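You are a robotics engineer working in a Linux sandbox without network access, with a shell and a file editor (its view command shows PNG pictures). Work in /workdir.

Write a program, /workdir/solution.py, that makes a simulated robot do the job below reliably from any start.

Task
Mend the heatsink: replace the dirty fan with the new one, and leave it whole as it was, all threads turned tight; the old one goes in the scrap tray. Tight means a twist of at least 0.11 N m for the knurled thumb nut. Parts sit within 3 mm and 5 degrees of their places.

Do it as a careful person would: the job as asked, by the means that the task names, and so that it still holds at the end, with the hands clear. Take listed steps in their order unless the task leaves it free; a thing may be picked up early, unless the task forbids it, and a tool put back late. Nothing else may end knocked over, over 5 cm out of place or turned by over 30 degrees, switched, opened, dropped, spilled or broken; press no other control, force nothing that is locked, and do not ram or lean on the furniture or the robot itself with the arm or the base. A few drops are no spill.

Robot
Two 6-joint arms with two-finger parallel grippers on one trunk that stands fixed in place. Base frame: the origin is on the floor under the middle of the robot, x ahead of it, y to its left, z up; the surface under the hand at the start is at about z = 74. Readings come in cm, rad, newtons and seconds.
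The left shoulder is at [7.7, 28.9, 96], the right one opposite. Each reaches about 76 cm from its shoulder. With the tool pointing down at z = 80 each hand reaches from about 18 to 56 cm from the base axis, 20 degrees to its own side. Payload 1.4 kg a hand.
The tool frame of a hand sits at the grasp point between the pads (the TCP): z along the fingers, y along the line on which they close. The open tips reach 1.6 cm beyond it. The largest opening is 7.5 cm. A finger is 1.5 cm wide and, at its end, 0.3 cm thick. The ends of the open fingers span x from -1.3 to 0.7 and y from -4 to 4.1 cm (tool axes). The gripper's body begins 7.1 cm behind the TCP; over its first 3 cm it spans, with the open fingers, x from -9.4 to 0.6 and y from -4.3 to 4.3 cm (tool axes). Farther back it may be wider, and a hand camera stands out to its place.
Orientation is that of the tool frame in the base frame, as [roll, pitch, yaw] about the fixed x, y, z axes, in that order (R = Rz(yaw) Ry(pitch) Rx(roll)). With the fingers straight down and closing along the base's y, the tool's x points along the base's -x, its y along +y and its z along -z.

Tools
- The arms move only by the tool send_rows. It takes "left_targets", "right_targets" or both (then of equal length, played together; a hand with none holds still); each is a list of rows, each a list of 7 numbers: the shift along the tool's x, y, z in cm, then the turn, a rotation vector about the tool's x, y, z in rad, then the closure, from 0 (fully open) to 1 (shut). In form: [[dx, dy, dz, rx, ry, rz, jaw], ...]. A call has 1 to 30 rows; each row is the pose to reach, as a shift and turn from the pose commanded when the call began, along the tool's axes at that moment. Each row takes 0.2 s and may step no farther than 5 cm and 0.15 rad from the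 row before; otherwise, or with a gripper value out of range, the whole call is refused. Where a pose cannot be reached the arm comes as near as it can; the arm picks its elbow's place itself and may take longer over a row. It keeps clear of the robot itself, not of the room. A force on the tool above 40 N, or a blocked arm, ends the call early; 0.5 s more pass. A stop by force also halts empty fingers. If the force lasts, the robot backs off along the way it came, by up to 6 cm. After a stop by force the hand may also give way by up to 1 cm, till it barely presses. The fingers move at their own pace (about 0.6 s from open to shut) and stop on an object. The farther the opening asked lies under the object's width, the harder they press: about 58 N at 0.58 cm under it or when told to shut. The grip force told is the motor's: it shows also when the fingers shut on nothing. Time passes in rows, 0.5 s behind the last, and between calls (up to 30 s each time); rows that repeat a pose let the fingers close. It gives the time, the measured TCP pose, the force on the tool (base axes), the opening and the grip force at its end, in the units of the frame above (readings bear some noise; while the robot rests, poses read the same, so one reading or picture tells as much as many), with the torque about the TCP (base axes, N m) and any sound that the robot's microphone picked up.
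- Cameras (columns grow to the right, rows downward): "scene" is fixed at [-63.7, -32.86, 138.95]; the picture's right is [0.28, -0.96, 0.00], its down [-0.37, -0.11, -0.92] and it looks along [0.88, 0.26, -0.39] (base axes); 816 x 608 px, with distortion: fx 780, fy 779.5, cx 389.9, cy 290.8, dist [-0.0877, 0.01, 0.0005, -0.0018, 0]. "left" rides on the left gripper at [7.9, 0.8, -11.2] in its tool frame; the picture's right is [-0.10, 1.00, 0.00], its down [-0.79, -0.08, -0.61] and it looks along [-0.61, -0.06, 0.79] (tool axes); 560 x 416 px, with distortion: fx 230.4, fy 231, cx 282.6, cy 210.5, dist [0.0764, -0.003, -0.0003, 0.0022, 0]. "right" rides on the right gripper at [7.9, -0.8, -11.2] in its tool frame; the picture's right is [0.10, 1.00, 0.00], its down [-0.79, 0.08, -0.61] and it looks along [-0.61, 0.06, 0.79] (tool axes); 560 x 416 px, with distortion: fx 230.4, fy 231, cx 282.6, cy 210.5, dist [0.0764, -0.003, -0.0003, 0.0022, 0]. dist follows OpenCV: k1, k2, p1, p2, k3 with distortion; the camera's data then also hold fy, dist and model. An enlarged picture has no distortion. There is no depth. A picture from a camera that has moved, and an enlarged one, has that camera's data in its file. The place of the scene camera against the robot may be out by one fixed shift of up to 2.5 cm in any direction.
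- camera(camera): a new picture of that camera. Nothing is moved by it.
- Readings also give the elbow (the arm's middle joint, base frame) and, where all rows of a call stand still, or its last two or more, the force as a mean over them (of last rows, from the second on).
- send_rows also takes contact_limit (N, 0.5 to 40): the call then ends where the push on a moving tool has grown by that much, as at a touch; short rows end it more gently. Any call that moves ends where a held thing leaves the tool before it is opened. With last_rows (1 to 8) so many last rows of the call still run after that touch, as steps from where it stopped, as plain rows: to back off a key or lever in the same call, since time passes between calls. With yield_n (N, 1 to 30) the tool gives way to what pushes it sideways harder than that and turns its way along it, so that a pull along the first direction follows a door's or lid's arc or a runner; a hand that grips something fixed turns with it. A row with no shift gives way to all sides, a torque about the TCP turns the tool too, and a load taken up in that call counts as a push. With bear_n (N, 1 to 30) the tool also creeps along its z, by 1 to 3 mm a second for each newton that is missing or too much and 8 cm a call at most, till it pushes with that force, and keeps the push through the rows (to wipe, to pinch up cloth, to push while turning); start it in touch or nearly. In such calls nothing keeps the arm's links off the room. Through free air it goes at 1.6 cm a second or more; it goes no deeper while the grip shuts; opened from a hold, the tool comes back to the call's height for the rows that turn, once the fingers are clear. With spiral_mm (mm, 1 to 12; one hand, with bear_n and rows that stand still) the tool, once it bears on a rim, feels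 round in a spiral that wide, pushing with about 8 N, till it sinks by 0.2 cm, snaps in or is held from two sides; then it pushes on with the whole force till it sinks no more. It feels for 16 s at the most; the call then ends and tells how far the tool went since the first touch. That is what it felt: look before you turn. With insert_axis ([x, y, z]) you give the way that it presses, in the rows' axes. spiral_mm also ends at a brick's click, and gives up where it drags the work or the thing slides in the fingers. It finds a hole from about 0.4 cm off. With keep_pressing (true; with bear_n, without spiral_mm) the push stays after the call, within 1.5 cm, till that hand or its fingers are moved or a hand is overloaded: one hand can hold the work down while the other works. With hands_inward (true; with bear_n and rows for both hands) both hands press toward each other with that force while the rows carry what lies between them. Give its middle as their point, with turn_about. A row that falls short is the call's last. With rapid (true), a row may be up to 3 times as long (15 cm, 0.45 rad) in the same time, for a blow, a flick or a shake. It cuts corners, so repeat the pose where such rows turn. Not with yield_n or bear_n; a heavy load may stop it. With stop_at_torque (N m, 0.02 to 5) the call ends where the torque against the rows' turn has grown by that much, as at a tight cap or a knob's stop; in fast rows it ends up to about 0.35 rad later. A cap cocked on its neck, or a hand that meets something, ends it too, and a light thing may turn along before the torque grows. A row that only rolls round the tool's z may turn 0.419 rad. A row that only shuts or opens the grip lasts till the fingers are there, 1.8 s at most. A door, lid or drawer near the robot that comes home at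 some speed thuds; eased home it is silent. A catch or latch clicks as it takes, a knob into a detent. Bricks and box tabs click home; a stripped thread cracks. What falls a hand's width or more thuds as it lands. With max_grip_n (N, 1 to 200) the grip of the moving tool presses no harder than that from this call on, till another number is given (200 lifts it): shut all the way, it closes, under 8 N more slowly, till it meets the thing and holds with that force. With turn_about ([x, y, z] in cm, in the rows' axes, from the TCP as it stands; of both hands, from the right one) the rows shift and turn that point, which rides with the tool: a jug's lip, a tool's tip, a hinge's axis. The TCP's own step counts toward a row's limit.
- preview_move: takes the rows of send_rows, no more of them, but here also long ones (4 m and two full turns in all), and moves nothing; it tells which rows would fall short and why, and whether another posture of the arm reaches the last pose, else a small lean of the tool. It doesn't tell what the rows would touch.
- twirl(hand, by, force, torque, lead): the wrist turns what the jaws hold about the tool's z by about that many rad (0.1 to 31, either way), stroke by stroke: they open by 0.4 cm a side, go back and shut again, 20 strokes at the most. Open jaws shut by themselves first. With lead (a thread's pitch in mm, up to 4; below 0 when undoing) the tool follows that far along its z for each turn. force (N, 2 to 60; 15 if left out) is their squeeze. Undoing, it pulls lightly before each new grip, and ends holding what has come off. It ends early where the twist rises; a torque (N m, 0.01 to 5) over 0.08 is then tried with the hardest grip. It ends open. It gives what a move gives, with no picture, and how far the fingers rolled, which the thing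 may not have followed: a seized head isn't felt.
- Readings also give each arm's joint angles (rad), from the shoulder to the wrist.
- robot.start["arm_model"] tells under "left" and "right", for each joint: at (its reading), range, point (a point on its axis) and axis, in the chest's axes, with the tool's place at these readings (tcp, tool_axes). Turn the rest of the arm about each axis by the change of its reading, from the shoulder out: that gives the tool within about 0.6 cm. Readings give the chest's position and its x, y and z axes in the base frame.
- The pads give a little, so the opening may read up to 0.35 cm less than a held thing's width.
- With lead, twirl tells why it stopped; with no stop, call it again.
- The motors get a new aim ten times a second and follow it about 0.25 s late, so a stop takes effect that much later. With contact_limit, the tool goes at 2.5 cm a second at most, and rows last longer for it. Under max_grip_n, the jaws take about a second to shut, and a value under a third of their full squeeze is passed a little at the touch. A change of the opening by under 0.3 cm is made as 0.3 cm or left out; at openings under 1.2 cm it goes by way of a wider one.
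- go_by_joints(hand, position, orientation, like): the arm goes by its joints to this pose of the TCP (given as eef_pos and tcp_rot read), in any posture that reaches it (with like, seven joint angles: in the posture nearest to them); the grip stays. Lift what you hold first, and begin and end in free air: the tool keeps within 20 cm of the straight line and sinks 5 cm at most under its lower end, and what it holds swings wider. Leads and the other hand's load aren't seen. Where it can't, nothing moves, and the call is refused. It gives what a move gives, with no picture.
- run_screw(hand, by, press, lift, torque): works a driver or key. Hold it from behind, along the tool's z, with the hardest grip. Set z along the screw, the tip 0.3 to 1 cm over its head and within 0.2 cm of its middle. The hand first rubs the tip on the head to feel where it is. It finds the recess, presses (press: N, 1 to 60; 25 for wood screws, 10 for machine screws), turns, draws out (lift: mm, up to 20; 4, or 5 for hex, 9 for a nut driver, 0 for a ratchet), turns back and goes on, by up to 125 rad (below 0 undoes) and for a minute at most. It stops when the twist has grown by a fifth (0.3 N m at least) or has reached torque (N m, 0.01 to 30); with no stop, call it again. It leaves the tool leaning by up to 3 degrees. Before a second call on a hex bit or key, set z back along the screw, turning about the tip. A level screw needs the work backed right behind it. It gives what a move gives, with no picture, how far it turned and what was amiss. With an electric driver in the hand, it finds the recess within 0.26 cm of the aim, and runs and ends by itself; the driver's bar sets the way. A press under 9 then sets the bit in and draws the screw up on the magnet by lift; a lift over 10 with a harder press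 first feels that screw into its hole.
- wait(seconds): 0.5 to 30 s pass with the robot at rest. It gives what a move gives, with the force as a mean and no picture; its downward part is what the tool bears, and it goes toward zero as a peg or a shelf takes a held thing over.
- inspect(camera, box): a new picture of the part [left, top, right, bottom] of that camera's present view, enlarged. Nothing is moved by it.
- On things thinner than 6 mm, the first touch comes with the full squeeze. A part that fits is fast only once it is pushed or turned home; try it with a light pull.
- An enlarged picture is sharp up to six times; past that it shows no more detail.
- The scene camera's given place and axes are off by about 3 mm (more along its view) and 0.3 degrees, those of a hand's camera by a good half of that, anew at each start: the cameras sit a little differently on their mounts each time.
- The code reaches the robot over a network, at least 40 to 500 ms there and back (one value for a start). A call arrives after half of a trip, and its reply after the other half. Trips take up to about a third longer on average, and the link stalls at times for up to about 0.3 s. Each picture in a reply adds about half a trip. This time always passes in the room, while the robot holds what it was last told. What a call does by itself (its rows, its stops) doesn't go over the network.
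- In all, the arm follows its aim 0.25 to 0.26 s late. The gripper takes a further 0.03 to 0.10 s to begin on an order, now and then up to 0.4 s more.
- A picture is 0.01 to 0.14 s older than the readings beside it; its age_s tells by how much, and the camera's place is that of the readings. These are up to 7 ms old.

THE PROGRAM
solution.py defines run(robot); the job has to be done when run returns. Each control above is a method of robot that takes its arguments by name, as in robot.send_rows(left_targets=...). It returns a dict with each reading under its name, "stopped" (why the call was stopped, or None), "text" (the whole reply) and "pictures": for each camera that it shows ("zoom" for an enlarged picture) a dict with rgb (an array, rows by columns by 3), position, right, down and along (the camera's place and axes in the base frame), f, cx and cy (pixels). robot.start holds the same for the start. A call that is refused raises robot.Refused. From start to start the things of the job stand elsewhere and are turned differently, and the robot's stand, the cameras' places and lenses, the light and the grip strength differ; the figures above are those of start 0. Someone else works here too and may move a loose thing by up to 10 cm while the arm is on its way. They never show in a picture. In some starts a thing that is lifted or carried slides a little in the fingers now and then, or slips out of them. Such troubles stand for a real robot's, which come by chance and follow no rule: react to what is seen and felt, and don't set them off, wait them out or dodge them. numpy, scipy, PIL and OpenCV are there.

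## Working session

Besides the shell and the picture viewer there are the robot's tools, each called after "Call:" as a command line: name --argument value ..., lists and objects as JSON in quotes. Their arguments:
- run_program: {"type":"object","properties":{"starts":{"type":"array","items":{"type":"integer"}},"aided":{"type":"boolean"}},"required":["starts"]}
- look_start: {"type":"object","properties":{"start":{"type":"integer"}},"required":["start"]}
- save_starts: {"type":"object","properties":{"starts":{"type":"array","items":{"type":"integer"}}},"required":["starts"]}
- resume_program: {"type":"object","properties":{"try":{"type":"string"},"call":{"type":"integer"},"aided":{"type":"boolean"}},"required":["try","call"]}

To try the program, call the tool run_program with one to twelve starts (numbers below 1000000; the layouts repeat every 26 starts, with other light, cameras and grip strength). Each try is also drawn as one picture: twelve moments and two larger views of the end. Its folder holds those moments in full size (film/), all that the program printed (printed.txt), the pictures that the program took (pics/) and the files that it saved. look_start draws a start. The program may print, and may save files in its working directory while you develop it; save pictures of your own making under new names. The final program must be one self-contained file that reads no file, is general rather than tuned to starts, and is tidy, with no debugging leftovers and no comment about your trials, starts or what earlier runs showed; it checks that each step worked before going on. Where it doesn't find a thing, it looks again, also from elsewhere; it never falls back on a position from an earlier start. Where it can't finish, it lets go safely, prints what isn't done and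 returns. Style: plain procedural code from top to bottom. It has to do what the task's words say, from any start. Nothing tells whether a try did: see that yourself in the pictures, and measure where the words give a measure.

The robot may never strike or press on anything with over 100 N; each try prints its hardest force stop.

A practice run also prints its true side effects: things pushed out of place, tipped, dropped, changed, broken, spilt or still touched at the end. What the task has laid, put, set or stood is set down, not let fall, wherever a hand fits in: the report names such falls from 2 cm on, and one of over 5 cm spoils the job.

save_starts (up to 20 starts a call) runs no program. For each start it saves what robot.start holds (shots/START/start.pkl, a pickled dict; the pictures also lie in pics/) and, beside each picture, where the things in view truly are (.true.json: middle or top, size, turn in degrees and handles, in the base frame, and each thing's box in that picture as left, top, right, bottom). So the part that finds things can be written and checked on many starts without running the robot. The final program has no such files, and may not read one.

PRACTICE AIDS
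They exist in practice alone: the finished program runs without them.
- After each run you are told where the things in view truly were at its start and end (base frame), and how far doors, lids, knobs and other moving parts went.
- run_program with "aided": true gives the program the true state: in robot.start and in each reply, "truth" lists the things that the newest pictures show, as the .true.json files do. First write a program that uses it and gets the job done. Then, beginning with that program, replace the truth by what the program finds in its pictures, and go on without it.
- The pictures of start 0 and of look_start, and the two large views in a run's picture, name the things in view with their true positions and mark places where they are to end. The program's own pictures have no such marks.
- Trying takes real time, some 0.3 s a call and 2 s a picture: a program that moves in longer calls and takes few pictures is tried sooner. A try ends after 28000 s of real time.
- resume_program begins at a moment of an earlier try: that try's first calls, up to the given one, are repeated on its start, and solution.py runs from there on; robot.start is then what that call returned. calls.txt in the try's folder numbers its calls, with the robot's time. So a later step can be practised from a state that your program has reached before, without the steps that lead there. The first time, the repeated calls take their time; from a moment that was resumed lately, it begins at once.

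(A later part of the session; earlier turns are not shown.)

```bash
cd /workdir; cat src/d_arm.py src/e_look.py
```

```text
# ---------------------------------------------------------------- the arms
# The arms are not where they read. A Kalman filter learns their errors, and the heatsink's place,
# from every picture of the heatsink's base plate.

S = {}
JOINTS = [0, 1, 3, 4, 5, 6]
PER_ARM = 36


def reading(reply, hand):
    return pose(Rotation.from_euler('xyz', reply[hand + '_tcp_rot']).as_matrix(), reply[hand + '_eef_pos'])


def camera_pose(picture):
    return rigid([picture['right'], picture['down'], picture['along']], picture['position'])


def setup(robot):
    S.update(robot=robot, errors=np.zeros(2 * PER_ARM + 3), doubt=np.eye(2 * PER_ARM + 3), things={})
    for i, hand in enumerate(HANDS):
        lens, tool = robot.start['pictures'][hand], reading(robot.start, hand)
        mount = inv(tool) @ camera_pose(lens)
        S[hand] = dict(name=hand, model=robot.start['arm_model'][hand], lens=lens, given=mount, mount=mount,
                       columns=np.arange(PER_ARM) + i * PER_ARM, command=tool, adrift=True, width=7.5,
                       load=None, looks=0, gauged=False, trained=False)
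    note(robot.start)


def note(reply):
    for hand in HANDS:
        if hand + '_tcp_rot' in reply:
            S[hand].update(read=reading(reply, hand), joints=np.array(reply[hand + '_joint angles'])[JOINTS],
                           opening=reply[hand + '_opening'], twist=reply[hand + '_torque'][2])
    return reply


def call(control, **arguments):
    return note(getattr(S['robot'], control)(**arguments))


def chain(arm, joints):
    """Tool pose, Jacobian, joint axes and points on them at these joint angles."""
    model, T, axes, points = arm['model'], pose(p=(0, 0, 96)), [], []
    for i, angle in zip(JOINTS, joints):
        axis, point = unit(np.array(model['axis'][i])), np.array(model['point'][i])
        axes.append(T[:3, :3] @ axis)
        points.append(app(T, point))
        R = rotv(axis * (angle - model['at'][i]))
        T = T @ pose(R, point - R @ point)
    T, axes, points = T @ rigid(model['tool_axes'], model['tcp']), np.array(axes), np.array(points)
    return T, np.vstack([np.cross(axes, T[:3, 3] - points).T, axes.T]), axes, points


def bearing(arm, place):
    d = place[:2] - np.array(arm['model']['point'][0][:2])
    return np.degrees(np.arctan2(d[1], d[0]))


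def heading(arm, T):
    """The tool's turn about the vertical, counted from the side on which the wrist can reach it."""
    ahead = bearing(arm, T[:3, 3])
    return ahead + wrap(np.degrees(np.arctan2(-T[0, 1], T[1, 1])) - ahead)


def joints_for(arm, T):
    """Joint angles for tool pose T, and how far they keep from their stops (below 0: out of reach)."""
    ahead = bearing(arm, T[:3, 3])
    joints = np.array([rad(ahead), 0.6, 1.3, 1.2, 1.57, rad(heading(arm, T) - ahead)])
    low, high = np.array(arm['model']['range'])[JOINTS].T
    for _ in range(20):
        tool, J = chain(arm, joints)[:2]
        miss = diff(T, tool)
        if abs(miss).max() < 1e-3:
            return joints, min(((joints - low) * [1, 1, 0.6, 1, 1, 1]).min(),
                               ((high - joints) * [1, 1, 1, 2, 1, 1.5]).min())
        step = np.linalg.solve(J.T @ J + 1e-9 * np.eye(6), J.T @ miss)
        joints = joints + step * min(1, 0.4 / abs(step).max())
    return joints, -1.0


def lever(offset):
    """How a small shift and turn about a point moves a frame at this offset from it."""
    A = np.eye(6)
    A[:3, 3:] = np.cross(np.eye(3), offset).T
    return A


def sensitivity(arm, joints):
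    """How the tool's pose depends on the errors: the joints' offsets, scales and sag, the arm's
    stand, the tool's seat, and a part that holds only near the present posture."""
    T, J, axes, points = chain(arm, joints)
    middle = [0.5 if arm['name'] == 'right' else -0.5, 0.7, 1.2, 1.3, 1.57, 0]
    sag = (np.cross(points[5] - points, [0, 0, -1.0]) * axes).sum(1)
    F = np.zeros((6, len(S['errors'])))
    F[:, arm['columns']] = np.c_[J * rad(2), J * (joints - middle) * rad(0.2), J * sag * rad(0.06),
                                 lever(T[:3, 3] - [42, 0, 80]) * np.repeat([0.5, rad(0.5)], 3),
                                 np.kron(np.eye(2), T[:3, :3]) * np.repeat([0.05, rad(0.3)], 3),
                                 np.diag([0.1, 0.1, 0.06, rad(0.15), rad(0.15), rad(0.15)])]
    return F, J


def where(arm):
    """The tool's true pose as well as it is known, with the play in the shoulder."""
    F, J = sensitivity(arm, arm['joints'])
    lag = np.linalg.solve(J, diff(arm['command'], arm['read']))[0]
    return shift(arm['read'], F @ S['errors'] - J[:, 0] * rad(0.14) * np.tanh(lag / rad(0.1)))


def aim(arm, T):
    """The command that takes the tool to the true pose T."""
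    command = T
    for _ in range(2):
        command = shift(T, -sensitivity(arm, joints_for(arm, command)[0])[0] @ S['errors'])
    return command


def learn(arm, seen, information):
    """Updates the errors and the heatsink's place from the pose in which the heatsink was seen."""
    sink, P = S['things']['sink'], S['doubt']
    miss = diff(seen, sink['pose'])
    H = -lever(sink['pose'][:3, 3] - where(arm)[:3, 3]) @ sensitivity(arm, arm['joints'])[0]
    H[[0, 1, 5], [-3, -2, -1]] = 1, 1, rad(3)
    noise = 0.5 * np.linalg.inv(information + 1e-3 * np.eye(6)) + np.diag([0.01] * 3 + [0.0005] * 3) ** 2
    surprise = miss @ np.linalg.solve(H @ P @ H.T + noise, miss)
    P[-3:, -3:] += np.eye(3) * (4 if surprise > 40 and arm['trained'] else 1e-4)
    gain = P @ H.T @ np.linalg.inv(H @ P @ H.T + noise)
    S['errors'] += gain @ miss
    S['doubt'] = P - gain @ H @ P
    x, y, turn = S['errors'][-3:]
    sink['pose'] = shift(sink['pose'], [x, y, 0, 0, 0, turn * rad(3)])
    S['errors'][-3:] = 0
    DBG['learn'] = (miss, surprise)


def path(arm, A, B, step):
    """Poses from A to B, at most step cm and 0.14 rad apart, that keep the wrist off its stop."""
    a, b = heading(arm, A), heading(arm, B)
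    level = rz(-a) @ A[:3, :3]
    lean, way = logr(rz(-b) @ B[:3, :3] @ level.T), B[:3, 3] - A[:3, 3]
    n = int(max(norm(way) / step, norm(lean + [0, 0, rad(b - a)]) / 0.14)) + 1
    return [pose(rz(a + (b - a) * s) @ rotv(lean * s) @ level, A[:3, 3] + way * s) for s in np.arange(1, n + 1) / n]


def send(arm, commands, step=3.0, **options):
    """Runs the arm through the commands; raises RuntimeError if it is stopped or falls short."""
    commands = [C for A, B in zip([arm['command']] + commands, commands) for C in path(arm, A, B, step)]
    while commands:
        batch, commands, before = commands[:30], commands[30:], arm['joints']
        rows = [inv(arm['command']) @ C for C in batch]
        rows = [np.r_[R[:3, 3], logr(R[:3, :3]), 1 - arm['width'] / 7.5].tolist() for R in rows]
        reply = call('send_rows', **{arm['name'] + '_targets': rows}, **options)
        arm['command'] = batch[-1]
        local, fade = arm['columns'][-6:], np.exp(-0.03 - norm(arm['joints'] - before))
        S['errors'][local] *= fade
        S['doubt'][local] *= fade
        S['doubt'][:, local] *= fade
        S['doubt'][local, local] += 1 - fade ** 2
        trouble = reply['stopped'] or next((key for key in reply if 'out of reach' in key), None)
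        if trouble:
            arm.update(command=arm['read'], adrift=True)
            raise RuntimeError(trouble)


def move(arm, T, step=0.4):
    send(arm, [aim(arm, T)], step)


def jaws(arm, width, force=200):
    arm['width'] = width
    send(arm, [arm['command']], max_grip_n=force)


def settle(arm, T, tolerance):
    """Takes out what the joints' friction leaves of the way to T."""
    for _ in range(4):
        miss = diff(T, where(arm))
        if norm(miss[:3]) > 1.2:
            raise RuntimeError('the hand is held up')
        if norm(miss[:2]) < tolerance and abs(miss[2]) < 1.5 * tolerance:
            return
        send(arm, [shift(arm['command'], 0.8 * miss)] * 2)


# ---------------------------------------------------------------- getting about

def place_of(name):
    thing = S['things'][name]
    return S['things']['sink']['pose'] @ thing['pose'] if thing['mounted'] else thing['pose']


def kind_of(name):
    return 'nut' if 'nut' in name else name


def solid(name, T, margin=0.0):
    a, b, high = SIZE[kind_of(name)]
    return app(T, corners(a + margin, b + margin, high + margin, -margin))


def pinch(point, yaw, tilt):
    """The tool leaning by tilt degrees, with the lowest corners of its fingers level with the point."""
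    t = rad(tilt)
    low = max(1.58 * np.cos(t) + 0.7 * np.sin(t), 1.5 * np.cos(t) - 0.45 * np.sin(t))
    return pose(rz(yaw) @ rotv([0, -t, 0]) @ np.diag([-1.0, 1, -1]), point + rz(yaw) @ [-0.12 - 0.01 * tilt, 0, low])


def hand_points(width):
    """Points on the fingers, the gripper's body and the camera, in the tool's frame."""
    fingers = ((0.7, 1.55, 0.3), (-0.45, 1.45, 0.3), (0.7, 0, 0.4), (-1.65, 0, 0.4), (0.7, -2.2, 1),
               (-3.6, -2.2, 1), (0.7, -4.7, 2), (-3, -4.7, 2), (-6.2, -4.7, 2))
    camera = ((3.5, -12), (6.2, -12.3), (9.6, -9.7), (11.3, -11.9))
    return np.array([(x, s * (width / 2 + thick), z) for s in (-1, 1) for x, z, thick in fingers]
                    + [(x, y, z) for x in (-9.4, -7, -4.4, -2, 0.6) for y in (-4.6, -2.3, 0, 2.3, 4.6) for z in (-7.1, -11)]
                    + [(x, y, z) for x, z in camera for y in (-3, 0, 3)])


def rise_needed(T, points, skip=(), gap=0.8):
    """How much higher than T the points must be to clear the robot's shelf and the things by gap."""
    points, need = app(T, points), 0.0
    boxes = [(pose(p=(0, 0, TABLE)), (15, 45, 12))]
    for name, thing in S['things'].items():
        if name not in skip and not thing['mounted'] and name not in (S['left']['load'], S['right']['load']):
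            sizes = [(8, 6.5, 1), (6, 4.2, 5.8), (3.4, 3.4, 11.6)] if name == 'sink' else [SIZE[kind_of(name)]]
            level = pose(rz(yaw_of(thing['pose'])), thing['pose'][:3, 3])
            boxes += [(level, size) for size in sizes]
    for frame, (a, b, high) in boxes:
        local = app(inv(frame), points)
        over = (abs(local[:, 0]) < a + gap) & (abs(local[:, 1]) < b + gap)
        if over.any():
            need = max(need, high + gap - local[over, 2].min())
    return need


def effort(arm, T, width, skip=(), rise=0.0):
    """The cost of working at T and up to rise above it; 30 or more: it collides or is out of reach."""
    margin = min(joints_for(arm, up(T, z))[1] for z in {0.0, rise})
    hit = rise_needed(T, hand_points(width), skip)
    return (100 * (margin < 0.12) + 30 * (hit > 0) + 10 * hit + 10 * max(0, 0.45 - margin)
            + abs(heading(arm, T) - bearing(arm, T[:3, 3])) / 150)


def go(arm, T, width=None):
    """Goes up, over whatever is in the way, and down to T."""
    start = where(arm)
    points = hand_points(max(arm['opening'], width or 0))
    if arm['load']:
        points = np.vstack([points, solid(arm['load'], arm['held'])])
    way = [start] + path(arm, start, T, 1.5)
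    z = np.array([X[2, 3] + rise_needed(X, points, gap=1.5) for X in way])
    z = np.max([z, np.r_[z[1:], 0], np.r_[0, z[:-1]]], 0)
    z = np.minimum(np.maximum.accumulate(z), np.maximum.accumulate(z[::-1])[::-1])
    commands = []
    for X, height in zip(way, z):
        outward = rz(bearing(arm, X[:3, 3])) @ [0, -1, 0]
        leaning = (shift(up(X, height - X[2, 3]), np.r_[0, 0, 0, rad(a) * outward]) for a in range(0, 41, 4))
        commands.append(aim(arm, next((L for L in leaning if joints_for(arm, L)[1] > 0.1), X)))
    if z[0] > start[2, 3] + 0.3 or arm['adrift']:
        send(arm, commands[:1], 1.0)
    if arm['adrift']:
        call('go_by_joints', hand=arm['name'], position=commands[0][:3, 3].tolist(),
             orientation=Rotation.from_matrix(commands[0][:3, :3]).as_euler('xyz').tolist(),
             like=np.insert(arm['joints'], 2, 0).tolist())
        arm['adrift'] = False
    if width is not None:
        arm['width'] = width
    send(arm, commands[1:] + [aim(arm, T)], 1.8)


def park(arm):
    home = pinch(np.array([27, 37 if arm['name'] == 'left' else -37, TABLE + 26]), 0, 0)
    if norm(diff(where(arm), home)[:3]) > 4:
        go(arm, home)


def travel(arm, T, width=None):
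    park(S['left' if arm['name'] == 'right' else 'right'])
    go(arm, T, width)


# ---------------------------------------------------------------- looking

ENOUGH = {'sink': 0.8, 'rest': 0.75, 'tray': 0.7, 'new fan': 0.6, 'dirty fan': 0.6, 'filter': 0.55,
          'guard': 0.58, 'nut': 0.45}
MAP_MIDDLE, MAP_RADIUS, MAP_CELL = np.array([42, 0, TABLE]), 34, 0.5
MAP_PLACES = MAP_MIDDLE + np.moveaxis(np.mgrid[-68:69, -68:69, 0:1][..., 0], 0, -1) * MAP_CELL
FINGER_SOLIDS = ([(-4.1, 0, -2.65), (-1.75, -0.12, 0.1), (-0.45, -0.14, 1.4), (0.85, -0.1, 1.55),
                  (0.85, 0.25, 1.55), (0.85, 0.75, -1.4), (-4.1, 0.9, -2.65)],
                 [(0.85, 0.75, -1.4), (0.85, 2.1, -4.7), (0.85, 0, -1.4), (-4.1, 0, -2.65), (-6.3, 0, -4.7),
                  (-9.4, 0, -7.1), (-9.4, 3, -7.1), (0.85, 2.6, -7.1)])


def develop(arm, picture, bare=False):
    """The picture with the camera's true pose and, unless bare, the hand and its load masked."""
    tool = where(arm)
    picture = dict(picture, camera=tool @ arm['mount'] @ inv(arm['given']) @ inv(arm['read']) @ camera_pose(picture))
    solids = [app(tool, (np.array(P) + [0, arm['opening'] / 2, 0]) * [1, s, 1]) for P in FINGER_SOLIDS for s in (-1, 1)]
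    solids.append(app(tool, corners(5.3, 9, -5.5, -13) + [-5.3, 0, 0]))
    if arm['load']:
        solids.append(solid(arm['load'], tool @ arm['held'], 0.25))
    return cover(picture, [] if bare else solids)


def snap(arm, points=None):
    """A picture of the hand's camera, enlarged round the points if any are given."""
    if points is None:
        return call('camera', camera=arm['name'])['pictures'][arm['name']]
    uv = project(dict(arm['lens'], camera=where(arm) @ arm['mount']), points)
    size = np.array(arm['lens']['rgb'].shape[1::-1])
    low = np.clip(uv.min(0), 0, size - 40)
    box = np.r_[low, np.clip(uv.max(0), low + 40, size)].astype(int).tolist()
    return call('inspect', camera=arm['name'], box=box)['pictures']['zoom']


def calibrate_mount(arm):
    """Finds how the camera sits on the hand from the outline of the fingers."""
    tool = where(arm)
    picture = develop(arm, snap(arm, app(tool, corners(3, arm['opening'] / 2 + 2, 2, -4))), bare=True)
    seen, share, _ = fit(picture, tool, lambda eye: finger_outline(arm['opening']),
                         (0.4, 0.4, 0.4, 0.006, 0.006, 0.006), (12, 9, 6, 4, 3, 2, 1.5))
    if share > 0.6:
        arm['mount'] = inv(seen) @ tool @ arm['mount']
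    return share > 0.75


def stack_outline(eye):
    """The plate, with few points on its shadowy near edges, and whatever is uppermost on the studs."""
    plate = sink_outline(eye)
    top = next((name for name in ('guard', 'filter', 'dirty fan', 'new fan') if name in S['things'] and seated(name)), None)
    if top:
        upper = OUTLINE[top](eye - [0, 0, SEAT[top]])
        upper[:, 2] += SEAT[top]
    else:
        upper = np.vstack([line((x, y, 6.3), (x, y, 9.6), (1, 0, 0), 0, 30, 0.2) for x, y in STUDS.values()])
    return np.vstack([plate[plate[:, 2] > 0.5], plate[plate[:, 2] < 0.5][::5], upper])


def sink_in(arm, raw, radius=0):
    """The heatsink's pose and the fit's information in a picture, or None."""
    picture, sink, spread = develop(arm, raw), place_of('sink'), np.array([1, 1, 1, 0.03, 0.03, 0.05])
    for wide in (False, True) if radius else (False,):
        rough, share, _ = (detect(picture, 'sink', turned(sink, 'sink', 88), radius, 2 * spread) if wide
                           else fit(picture, sink, sink_outline, spread))
        plain = share >= ENOUGH['sink']
        seen, whole, information = fit(picture, rough if plain else sink, stack_outline, 0.4 * spread,
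                                       (5, 4, 3, 2, 1.5) if plain else (8, 6, 5, 4, 3, 2, 1.5))
        DBG['sink'], DBG['stack'] = share, whole
        if whole > (0.3 if plain else 0.6):
            return seen, information
    return None


def see_sink(arm):
    """Brings the arm's errors and the heatsink's place up to date. The hand must not touch anything."""
    before = place_of('sink')
    raw = snap(arm, solid('sink', before, 1.0))
    sight = sink_in(arm, raw, 4)
    if sight is None:
        S['things']['sink']['sure'] = False
        raise RuntimeError('the heatsink is not where it was')
    learn(arm, *sight)
    if arm['trained'] and norm(diff(place_of('sink'), before) * [1, 1, 0, 0, 0, 5]) > 0.6:
        raise RuntimeError('the heatsink has moved')
    return raw


def remember(name, T, mounted=False):
    S['things'][name] = dict(pose=inv(place_of('sink')) @ T if mounted else T, mounted=mounted, sure=True)


def sight_of(arm, name, expected, spread, radius, raw=None, bare=False):
    """The thing's pose near the expected one, or None."""
    kind = kind_of(name)
    picture = develop(arm, raw or snap(arm, solid(name, expected, 1.0 + 0.4 * radius)), bare)
    if kind == 'nut':
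        picture = shrunk(picture, min(1, 22 * norm(picture['camera'][:3, 3] - expected[:3, 3]) / picture['f']))
    if kind in ('rest', 'tray'):
        picture = cover(picture, [solid(other, place_of(other), 0.3) for other in ('guard', 'filter', 'dirty fan', 'sink')
                                  if other in S['things']])
    seen, share, _ = fit(picture, expected, OUTLINE[kind], spread)
    if share < ENOUGH[kind] + 0.15:
        seen, share, _ = max((seen, share, None), detect(picture, kind, turned(expected, kind, 12), radius, spread),
                             key=lambda result: result[1])
    S['picture'] = picture
    DBG['sight'] = (picture, seen, share)
    return seen if share >= ENOUGH[kind] and has_tint(picture, seen, kind) else None


def hub_label(T, radius):
    """The writing on the hub of the fan at T, from the last picture, in the fan's own axes."""
    steps = np.arange(-radius, radius, 0.025)
    grid = np.stack(np.meshgrid(steps, steps, [2.44]), -1)[:, :, 0]
    grey = sample(S['picture']['rgb'].astype(np.float32).mean(2), project(S['picture'], app(T, grid)))
    inside = np.hypot(grid[..., 0], grid[..., 1]) < 0.95
    return cv2.GaussianBlur(np.where(inside, grey, np.median(grey[inside])), (0, 0), 1)


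def locate(arm, name):
    """Looks at a thing from close by and notes its pose; raises RuntimeError if it has left its place."""
    thing, expected = S['things'][name], place_of(name)
    slack = {'nut': (0.5, 0.5, 0.1, 0.005, 0.005, 0.001), 'rest': (0.5, 0.5, 0.2, 0.002, 0.002, 0.03),
             'tray': (0.5, 0.5, 0.2, 0.002, 0.002, 0.03)}.get(kind_of(name), (0.5, 0.5, 0.4, 0.03, 0.03, 0.1))
    seen = sight_of(arm, name, expected, slack, 2.5)
    if seen is None:
        thing['sure'] = False
        raise RuntimeError('the %s is not where it was' % name)
    if name == 'dirty fan' and thing['mounted']:
        S['label'] = hub_label(seen, 0.9)
    if name == 'new fan' and 'label' in S:
        seen = max((seen @ spin(a) for a in (0, 90, 180, 270)),
                   key=lambda T: cv2.matchTemplate(hub_label(T, 1.05), S['label'], cv2.TM_CCOEFF_NORMED).max())
    remember(name, seen, thing['mounted'])
    return seen


def check_hold(arm, raw=None):
    """Measures how the load lies in the fingers now, if it stands out from its background."""
    name, tool = arm['load'], where(arm)
    if not holds(arm, name):
        raise RuntimeError('the %s has left the fingers' % name)
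    slack = (0.3, 0.3, 0.1, 0.01, 0.01, 0.001) if kind_of(name) == 'nut' else (0.3, 0.3, 0.3, 0.1, 0.1, 0.1)
    seen = sight_of(arm, name, tool @ arm['held'], slack, 1.0, raw, bare=True)
    if seen is not None:
        arm['held'] = inv(tool) @ seen


def use(arm):
    """Learns an arm's errors round the heatsink before it first works."""
    if arm['trained']:
        return
    for turn, height, tilt in ((0, 17, 0), (-65, 15, 0), (65, 15, 0), (0, 13, 24)):
        point = app(place_of('sink'), (0, 0, height))
        views = [pinch(point, bearing(arm, point) + k * turn, t) for k in (1, 0.5) for t in range(tilt, 41, 8)]
        view = next((T for T in views if effort(arm, T, 7.5) < 3), None)
        if view is not None:
            travel(arm, view, 7.5)
            see_sink(arm)
    arm['trained'] = True


def pick_out(arm, raw, names):
    """Notes those of the big things that show in a wide picture."""
    for name in names:
        picture = develop(arm, raw)
        if name != 'sink':
            sink = place_of('sink')
            picture = cover(picture, [solid('sink', sink, 0.3), app(sink, corners(3.5, 3.5, 11.3))])
        loose = 2.0 if name == 'sink' else 0.6
        guesses = [turned(pose(p=(42, 0, TABLE + z)), name) for z in ((-2, 2) if name == 'sink' else (0,))]
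        seen, share, _ = max((detect(picture, name, g, 34, loose * np.array([1, 1, 1, 0.03, 0.03, 0.2])) for g in guesses),
                             key=lambda result: result[1])
        if share > ENOUGH[name] + 0.1:
            remember(name, pose(rz(yaw_of(seen)), (*seen[:2, 3], TABLE)))


def chart_table(arm, raw):
    """Adds to the map of bare table what this picture shows of it: smooth, bright and joined to the heatsink."""
    image, shown = from_above(develop(arm, raw), MAP_MIDDLE, MAP_RADIUS, MAP_CELL)
    level = np.log(image + 25)
    slope = np.hypot(cv2.Sobel(level, cv2.CV_32F, 1, 0), cv2.Sobel(level, cv2.CV_32F, 0, 1)).max(2) / 8
    local = abs(app(inv(place_of('sink')), MAP_PLACES))
    ring = shown & (abs(np.maximum(local[..., 0] - 8, local[..., 1] - 6.5) - 2) < 1)
    if ring.any():
        bright = image.mean(2) > 0.6 * np.percentile(image.mean(2)[ring], 75)
        patches = cv2.connectedComponents(np.uint8(shown & bright & (slope < 0.035)), connectivity=4)[1]
        S['bare'] = S.get('bare', False) | np.isin(patches, patches[ring & (patches > 0)])


def survey(names):
    """Looks over the table with both hands, from as many places as it takes to find the things."""
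    for views in (((32, 13, -40), (32, 13, 40)), ((30, 13, 0), (28, 25, 0), (36, 2, 0)), ((26, 2, -80), (26, 2, 80))):
        for side, arm in ((1, S['left']), (-1, S['right'])):
            for x, y, yaw in views:
                missing = [name for name in names if not S['things'].get(name, {}).get('sure')]
                if not missing and arm['looks'] > 1:
                    break
                travel(arm, pinch(np.array([x, side * y, TABLE + 23]), side * yaw, 0), None if arm['load'] else 7.5)
                arm['looks'] += 1
                if not arm['gauged'] and not arm['trained']:
                    arm['gauged'] = calibrate_mount(arm)
                raw = snap(arm)
                if 'sink' in missing:
                    pick_out(arm, raw, ['sink'])
                    S['doubt'][-3:, -3:] += 9 * np.eye(3)
                sight = S['things'].get('sink', {}).get('sure') and sink_in(arm, raw, 8)
                if sight:
                    learn(arm, *sight)
                    chart_table(arm, raw)
                    pick_out(arm, raw, [name for name in missing if name != 'sink'])
    missing = [name for name in names if not S['things'].get(name, {}).get('sure')]
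    if missing:
        raise RuntimeError('not found: ' + ', '.join(missing))
```

```bash
cd /workdir; cat src/f_parts.py src/g_nuts.py
```

```text
# ---------------------------------------------------------------- carrying parts

STUDS = {'first nut': (2.5, 2.5), 'second nut': (-2.5, -2.5)}
STUD_TIP = 9.8
SEAT = {'dirty fan': 5.8, 'new fan': 5.8, 'filter': 8.3, 'guard': 9.0, 'nut': 9.15}
# How high above a part's foot the fingers end, how wide they open for it, and what they read on it.
GRASP = {'dirty fan': (0.9, 7.5, 5.96), 'new fan': (0.9, 7.5, 5.96), 'filter': (0.27, 7.5, 5.96),
         'guard': (0.27, 7.5, 5.57), 'nut': (1.05, 3.6, 1.66)}
NUT_TILT = 13
PECKS = [(0, 0), (0, 0), (0.12, 0), (-0.12, 0), (0, 0.12), (0, -0.12), (0.2, 0.1), (-0.2, -0.1)]


def holder(name):
    return next((S[hand] for hand in HANDS if S[hand]['load'] == name), None)


def holds(arm, name):
    return abs(arm['opening'] - GRASP[kind_of(name)][2]) < 0.25


def on_base(base, T):
    return T if base is None else place_of(base) @ T


def choose(name, base, goals):
    """The arm, its pose on the part and the goal that cost least. Goals are (extra cost, pose on base)."""
    kind, arm = kind_of(name), holder(name)
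    height, width, _ = GRASP[kind]
    plans = []
    if arm:
        grasps = [(0, arm, inv(arm['held']))]
    else:
        source, grasps = place_of(name), []
        skip, rise = (('sink',), STUD_TIP + 1 - SEAT[kind]) if S['things'][name]['mounted'] else ((name, 'rest', 'tray'), 3.5)
        for hand in HANDS:
            for tilt in (NUT_TILT, 0, 26) if kind == 'nut' else (8, 0, 16, 24, 31, 37, -10):
                for side in range(0, 360, 45 if kind == 'nut' else 90):
                    grasp = pinch(np.array([0, 0, height]), side, tilt)
                    cost = effort(S[hand], source @ grasp, width, skip, rise) + abs(tilt - 10) / 15
                    if cost < 100:
                        grasps.append((cost + 0.5 * (not S[hand]['trained']), S[hand], grasp))
    for cost, arm, grasp in sorted(grasps, key=lambda item: item[0])[:24]:
        rise = STUD_TIP + 1.2 - SEAT[kind] if base == 'sink' else 3.0
        plans += [(cost + extra + effort(arm, on_base(base, goal) @ grasp, width, (name, base), rise), arm, grasp, goal)
                  for extra, goal in goals]
    plan = min(plans, key=lambda item: item[0], default=(100,))
    DBG['plan'] = plan
    if plan[0] >= 100:
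        raise RuntimeError('no arm can take the %s there' % name)
    return plan


def fetch(name, base, goals):
    """Gets the part into a hand that can take it to one of the goals; gives the arm and the goal."""
    if holder(name):
        _, arm, _, goal = choose(name, base, goals)
        return arm, goal
    kind = kind_of(name)
    for _ in range(4):
        _, arm, grasp, goal = choose(name, base, goals)
        use(arm)
        planned, mounted = place_of(name), S['things'][name]['mounted']
        travel(arm, up(planned @ grasp, 3.5), GRASP[kind][1])
        if mounted:
            see_sink(arm)
        if norm(diff(locate(arm, name), planned) * [1, 1, 1, 6, 6, 6]) < 1.5:
            break
    move(arm, up(place_of(name) @ grasp, 0.6))
    if mounted:
        see_sink(arm)
    part = locate(arm, name)
    move(arm, part @ grasp, 0.2)
    settle(arm, part @ grasp, 0.06 if mounted else 0.1)
    jaws(arm, 0, 25)
    if not holds(arm, name):
        raise RuntimeError('the fingers did not close on the %s' % name)
    arm.update(load=name, held=inv(where(arm)) @ part)
    arm['held'][1, 3] = 0
    move(arm, up(part @ grasp, STUD_TIP + 1.2 - SEAT[kind] if mounted else 2.5), 0.25)
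    remember(name, where(arm) @ arm['held'])
    if mounted:
        see_sink(arm)
    return arm, goal


def let_go(arm, T, mounted=False):
    """Opens the fingers on the load, which rests at T, and lifts the hand clear."""
    name = arm['load']
    if not holds(arm, name):
        raise RuntimeError('the %s has left the fingers' % name)
    jaws(arm, GRASP[kind_of(name)][1])
    arm['load'] = None
    remember(name, T, mounted)
    send(arm, [up(arm['command'], 3.0)], 0.6)


def lay(name, base, goals):
    """Sets a part down at one of the goals and sees that it lies there."""
    just_seen = base is None or not S['things'][base]['sure']
    find(name)
    find(base)
    arm, goal = fetch(name, base, goals)
    travel(arm, up(on_base(base, goal) @ inv(arm['held']), 3.0))
    if not just_seen:
        planned = place_of(base)
        if norm(diff(locate(arm, base), planned)[:2]) > 1.5:
            raise RuntimeError('the %s has moved' % base)
    check_hold(arm)
    target = on_base(base, goal)
    move(arm, up(target @ inv(arm['held']), -0.4), 0.25)
    let_go(arm, target)
    seen = locate(arm, name)
    if norm(diff(seen, target)[:2]) > 2 or lean_of(seen) > 10:
        raise RuntimeError('the %s does not lie well' % name)


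def load_on_sink(arm):
    """The pose of the load in the heatsink's frame, by sight alone: it holds while the load touches."""
    sight = sink_in(arm, snap(arm, solid('sink', place_of('sink'), 1.0)))
    if kind_of(arm['load']) != 'nut':
        check_hold(arm)
    return inv(sight[0] if sight else place_of('sink')) @ where(arm) @ arm['held']


def peck(arm, goal, depth, entered):
    """Lowers the load from over the studs' tips until it goes on by at least entered cm."""
    def tool(height, offset=(0, 0)):
        part = place_of('sink') @ up(goal, STUD_TIP + height - goal[2, 3])
        return shift(part, np.r_[rz(heading(arm, where(arm))) @ (*offset, 0), 0, 0, 0]) @ inv(arm['held'])

    travel(arm, tool(1.2))
    for offset in PECKS:
        see_sink(arm)
        check_hold(arm)
        move(arm, tool(0.3, offset), 0.2)
        see_sink(arm)
        settle(arm, tool(0.25, offset), 0.05)
        DBG['hover'] = diff(where(arm), tool(0.25))
        send(arm, [up(arm['command'], -0.25 - depth)], 0.15)
        part = load_on_sink(arm)
        DBG['peck'](part, goal)
        if part[2, 3] < STUD_TIP - entered and lean_of(part) < 3 and norm(diff(part, goal)[:2]) < 0.25:
            return
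        move(arm, tool(1.2), 0.3)
    raise RuntimeError('the %s does not go onto the studs' % arm['load'])


def seated(name):
    T = S['things'][name]['pose']
    return (S['things'][name]['mounted'] and norm(T[:2, 3]) < 0.2 and abs(T[2, 3] - SEAT[name]) < 0.2
            and lean_of(T) < 3 and abs(wrap(yaw_of(T), 90)) < 3)


def mount(name):
    """Puts a part onto the studs the way round that it belongs, by way of the table if the wrist
    cannot turn it so far at once, and sees that it sits."""
    find('sink')
    find(name)
    goals = [(20 * (a != 0), pose(rz(a), (0, 0, SEAT[name]))) for a in (0, 90, 180, 270)]
    arm, goal = fetch(name, 'sink', goals)
    if abs(yaw_of(goal)) > 1 and not S.get('turned ' + name):
        lay(name, None, [(cost, T) for cost, T in free_places(name) if abs(yaw_of(inv(place_of('sink')) @ T)) < 95])
        S['turned ' + name] = True
        arm, goal = fetch(name, 'sink', goals)
    peck(arm, goal, 0.7, 0.3)
    move(arm, place_of('sink') @ up(goal, -0.4) @ inv(arm['held']), 0.25)
    DBG['peck'](load_on_sink(arm), goal)
    let_go(arm, place_of('sink') @ goal, mounted=True)
    see_sink(arm)
    locate(arm, name)
    if not seated(name):
        raise RuntimeError('the %s does not sit flat' % name)


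def free_places(name, count=8):
    """Goals on bare table, with room round them, near the heatsink."""
    bare = S['bare'].copy()
    for other, thing in S['things'].items():
        if other != name and not thing['mounted'] and not holder(other):
            local, (a, b, _) = abs(app(inv(thing['pose']), MAP_PLACES)), SIZE[kind_of(other)]
            bare &= (local[..., 0] > a) | (local[..., 1] > b)
    room = cv2.distanceTransform(np.uint8(bare), cv2.DIST_L2, 5) * MAP_CELL - SIZE[kind_of(name)][0]
    distance = np.linalg.norm((MAP_PLACES - place_of('sink')[:3, 3])[..., :2], axis=2)
    cost = 2 * np.maximum(0, 3.5 - room) + 50 * (room < 1) + 0.2 * distance + 0.1 * np.hypot(MAP_PLACES[..., 0], MAP_PLACES[..., 1])
    places = []
    for _ in range(count):
        best = np.unravel_index(cost.argmin(), cost.shape)
        places.append((cost[best], MAP_PLACES[best]))
        cost[np.linalg.norm(MAP_PLACES - MAP_PLACES[best], axis=2) < 3] = 1000
    return [(extra - places[0][0], pose(rz(a), place)) for extra, place in places for a in range(0, 360, 45)]


def ground(place):
    """How high above the table a part lies at this place."""
    for base, height in (('sink', 1.0), ('rest', 1.1), ('tray', 0.4)):
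        if (abs(app(inv(place_of(base)), place))[:2] < SIZE[base][:2]).all():
            return height
    return 0.0


def look_at(spot, distance):
    """Points a free hand at a spot; gives its arm, or None if no hand gets there."""
    views = [(S[hand], tilt, pinch(spot, bearing(S[hand], spot) + turn, tilt) @ pose(p=(0, 0, -distance)))
             for hand in HANDS if not S[hand]['load'] for turn in (0, -50, 50) for tilt in (0, 10, 20, 30)]
    cost, arm, view = min(((effort(arm, T, 7.5) + tilt / 10 + (not arm['trained']), arm, T) for arm, tilt, T in views),
                          key=lambda item: item[0])
    if cost < 30:
        use(arm)
        travel(arm, view, 7.5)
        return arm


def hunt(name):
    """Looks for a part on the stack, if it was last there, and then in widening rings on the table."""
    kind, last = kind_of(name), place_of(name)
    local = inv(place_of('sink')) @ last
    if norm(local[:2, 3]) < 5 and local[2, 3] > 5:
        seat = place_of('sink') @ pose(rz(yaw_of(local)), (*STUDS.get(name, (0, 0)), SEAT[kind]))
        arm = look_at(seat[:3, 3], 5)
        if arm:
            see_sink(arm)
            seen = sight_of(arm, name, up(seat, 0.2), (0.3, 0.3, 0.1, 0.005, 0.005, 0.001) if kind == 'nut'
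                            else (1, 1, 1, 0.2, 0.2, 0.2), 0.5 if kind == 'nut' else 2.5)
            if seen is not None:
                return remember(name, seen, mounted=True)
    for radius, count in ((0, 1), (11, 6), (22, 12)):
        for k in range(count):
            spot = np.r_[last[:2, 3], TABLE + 0.5] + rz(360 * k / count) @ [radius, 0, 0]
            arm = look_at(spot, 16)
            if arm is None:
                continue
            known = [solid(other, place_of(other), 0.2) for other, thing in S['things'].items()
                     if kind_of(other) in GRASP and thing['sure'] and not holder(other)]
            picture = cover(develop(arm, snap(arm, spot + corners(9, 9, 0))), known + [app(place_of('sink'), corners(3.7, 3.7, 6, 2))])
            seen, share, _ = detect(picture, kind, turned(pose(p=spot), kind), 12,
                                    (1, 1, 0.3, 0.005, 0.005, 0.001) if kind == 'nut' else (1, 1, 0.6, 0.1, 0.1, 0.2), 8)
            DBG['hunt'](name, picture, seen, share)
            if share > ENOUGH[kind]:
                if kind == 'nut':
                    ray = seen[:3, 3] - picture['camera'][:3, 3]
                    seen[:3, 3] += ray * (TABLE + ground(seen[:3, 3]) - seen[2, 3]) / ray[2]
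                return remember(name, seen)
    raise RuntimeError('the %s is nowhere to be seen' % name)


def find(name):
    """Finds a thing again if it has left its place."""
    if name is None or holder(name) or S['things'][name]['sure']:
        return
    if kind_of(name) in GRASP:
        hunt(name)
    else:
        survey([name])


# ---------------------------------------------------------------- the thumb nuts
# A nut is turned in strokes of the whole hand, which leans so that the wrist stays over the stud.

SWING = 100
RISE_PER_STROKE = 0.039
FREE_RISE = 0.42


def nut_seat(name, rise=0.0):
    return pose(p=(*STUDS[name], SEAT['nut'] + rise))


def nut_grip(arm, name, rise, turn):
    point = app(place_of('sink') @ nut_seat(name, rise), (0, 0, GRASP['nut'][0]))
    return pinch(point, bearing(arm, point) + turn, NUT_TILT)


def nut_arm(name):
    return min((S[hand] for hand in HANDS),
               key=lambda arm: sum(effort(arm, nut_grip(arm, name, 0, a), 3.6, ('sink',), 2) for a in (-SWING, 0, SWING)))


def swing(arm, name, rise, a, b):
    turns = np.linspace(a, b, int(abs(b - a) / 7.8) + 2)[1:]
    return [aim(arm, nut_grip(arm, name, rise, turn)) for turn in turns]


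def nut_rise(arm, name, raw, guess):
    """How far the nut stands above its seat, from where the line of sight to it passes the stud."""
    seat = place_of('sink') @ nut_seat(name)
    seen = sight_of(arm, name, up(seat, guess), (0.3, 0.3, 0.05, 0.003, 0.003, 0.001), 0.6, raw)
    if seen is not None:
        eye, top = app(inv(seat), [S['picture']['camera'][:3, 3], app(seen, (0, 0, 1.5))])
        ray = top - eye
        nearest = eye - ray * (eye[:2] @ ray[:2]) / (ray[:2] @ ray[:2])
        DBG['rise'] = nearest - [0, 0, 1.5]
        if norm(nearest[:2]) < 0.2 and -0.2 < nearest[2] - 1.5 < FREE_RISE + 0.2:
            return nearest[2] - 1.5
    S['things'][name]['sure'] = False
    raise RuntimeError('the %s does not show on its stud' % name)


def reach_nut(arm, name, rise, turn):
    """Lowers the open fingers round the nut on its stud; gives how far it stands above its seat."""
    send(arm, [aim(arm, nut_grip(arm, name, rise + z, turn)) for z in (1.0, 0.6, 0.3, 0.1, 0.1)])
    rise = nut_rise(arm, name, see_sink(arm), rise)
    settle(arm, nut_grip(arm, name, rise, turn), 0.13)
    return rise


def grip_nut(arm, name, force):
    jaws(arm, 0, force)
    if not holds(arm, name):
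        raise RuntimeError('the fingers did not close on the %s' % name)


def swing_back(arm, name, rise, a, b):
    jaws(arm, GRASP['nut'][1])
    send(arm, [aim(arm, nut_grip(arm, name, rise + z, a)) for z in (0.7, 1.4)] + swing(arm, name, rise + 1.4, a, b))


def height_over_sink(arm):
    sight = sink_in(arm, snap(arm, solid('sink', place_of('sink'), 1.0)))
    return app(inv(sight[0]) @ where(arm), (0, 0, 0))[2] if sight else np.nan


def unscrew(name):
    """Turns a nut off its stud and keeps it in the hand."""
    arm, rise = nut_arm(name), S['things'][name]['pose'][2, 3] - SEAT['nut']
    use(arm)
    travel(arm, nut_grip(arm, name, 3.0, -SWING), GRASP['nut'][1])
    nut_rise(arm, name, see_sink(arm), rise)
    for stroke in range(24):
        rise = reach_nut(arm, name, rise, -SWING)
        DBG['stroke'](rise)
        remember(name, place_of('sink') @ nut_seat(name, rise), mounted=True)
        held = inv(where(arm)) @ place_of(name)
        grip_nut(arm, name, 30 if stroke > 0 and rise > 0.07 else 200)
        send(arm, swing(arm, name, rise - 0.25, -SWING, SWING))
        rise += RISE_PER_STROKE
        if rise > FREE_RISE - 0.08:
            low = height_over_sink(arm)
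            move(arm, nut_grip(arm, name, rise + 0.9, SWING), 0.2)
            gain = height_over_sink(arm) - low
            DBG['lift'](gain)
            if gain > 0.35:
                break
            move(arm, nut_grip(arm, name, rise - 0.2, SWING), 0.3)
        swing_back(arm, name, rise, SWING, -SWING)
    else:
        raise RuntimeError('the %s does not come off' % name)
    held[1, 3] = 0
    arm.update(load=name, held=held)
    move(arm, nut_grip(arm, name, 2.0, SWING), 0.3)
    remember(name, where(arm) @ held)
    see_sink(arm)


def take_off_nut(name):
    find('sink')
    find(name)
    if S['things'][name]['mounted']:
        unscrew(name)
    lay(name, None, free_places(name))


def start_nut(name):
    """Sets a nut on its stud and gives it a first stroke under a light push."""
    goals = [(0, nut_seat(name) @ spin(a)) for a in range(0, 360, 45)]
    arm, _ = fetch(name, 'sink', goals)
    tool = nut_seat(name) @ inv(arm['held'])
    ahead = bearing(arm, app(place_of('sink'), tool[:3, 3]))
    goal = nut_seat(name) @ spin(ahead + SWING - 20 - heading(arm, place_of('sink') @ tool))
    peck(arm, goal, 0.65, 0.11)
    pivot = place_of('sink') @ nut_seat(name, FREE_RISE - 0.5) @ spin(yaw_of(goal))
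    stroke = [aim(arm, pivot @ spin(-a) @ inv(arm['held'])) for a in np.linspace(0, 2 * SWING - 20, 25)]
    send(arm, stroke[1:])
    part = load_on_sink(arm)
    DBG['peck'](part, goal)
    if part[2, 3] > STUD_TIP - 0.11 or norm(diff(part, goal)[:2]) > 0.5:
        send(arm, stroke[::-1])
        raise RuntimeError('the %s has not taken the thread' % name)
    let_go(arm, place_of('sink') @ nut_seat(name, FREE_RISE - RISE_PER_STROKE), mounted=True)


def twist_at_rest(arm):
    call('wait', seconds=0.7)
    return arm['twist']


def tighten(name):
    """Runs a nut down with a grip that slips before it strains the thread, then turns it tight by feel."""
    arm, rise = nut_arm(name), S['things'][name]['pose'][2, 3] - SEAT['nut']
    use(arm)
    travel(arm, nut_grip(arm, name, 2.5, SWING), GRASP['nut'][1])
    nut_rise(arm, name, see_sink(arm), rise)
    heights = []
    while len(heights) < 3 or max(heights[-2:]) > 0.09 or heights[-3] - heights[-1] > 1.5 * RISE_PER_STROKE:
        if len(heights) > 24:
            raise RuntimeError('the %s does not run down' % name)
        rise = reach_nut(arm, name, rise, SWING)
        heights.append(rise)
        remember(name, place_of('sink') @ nut_seat(name, rise), mounted=True)
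        grip_nut(arm, name, 15)
        send(arm, swing(arm, name, rise - (0.5 if rise > 0.3 else 0.1), SWING, -SWING))
        DBG['stroke'](rise)
        swing_back(arm, name, rise, -SWING, SWING)
    for _ in range(4):
        rise = reach_nut(arm, name, rise, SWING)
        send(arm, swing(arm, name, rise, SWING, SWING - 15))
        idle, twists = twist_at_rest(arm), []
        grip_nut(arm, name, 200)
        for turn in range(SWING - 15, 7 - SWING, -8):
            send(arm, swing(arm, name, rise, turn, turn - 8))
            twists.append(twist_at_rest(arm) - idle)
            if twists[-1] > 0.2 or len(twists) > 3 and min(twists[-4:]) > 0.15:
                DBG['twist'](idle, twists)
                jaws(arm, GRASP['nut'][1])
                send(arm, [up(arm['command'], 3.0)], 0.6)
                return
        DBG['twist'](idle, twists)
        swing_back(arm, name, rise, turn - 8, SWING)
    raise RuntimeError('the %s does not come tight' % name)


def put_on_nut(name):
    find('sink')
    find(name)
    if not S['things'][name]['mounted']:
        start_nut(name)
    tighten(name)
```

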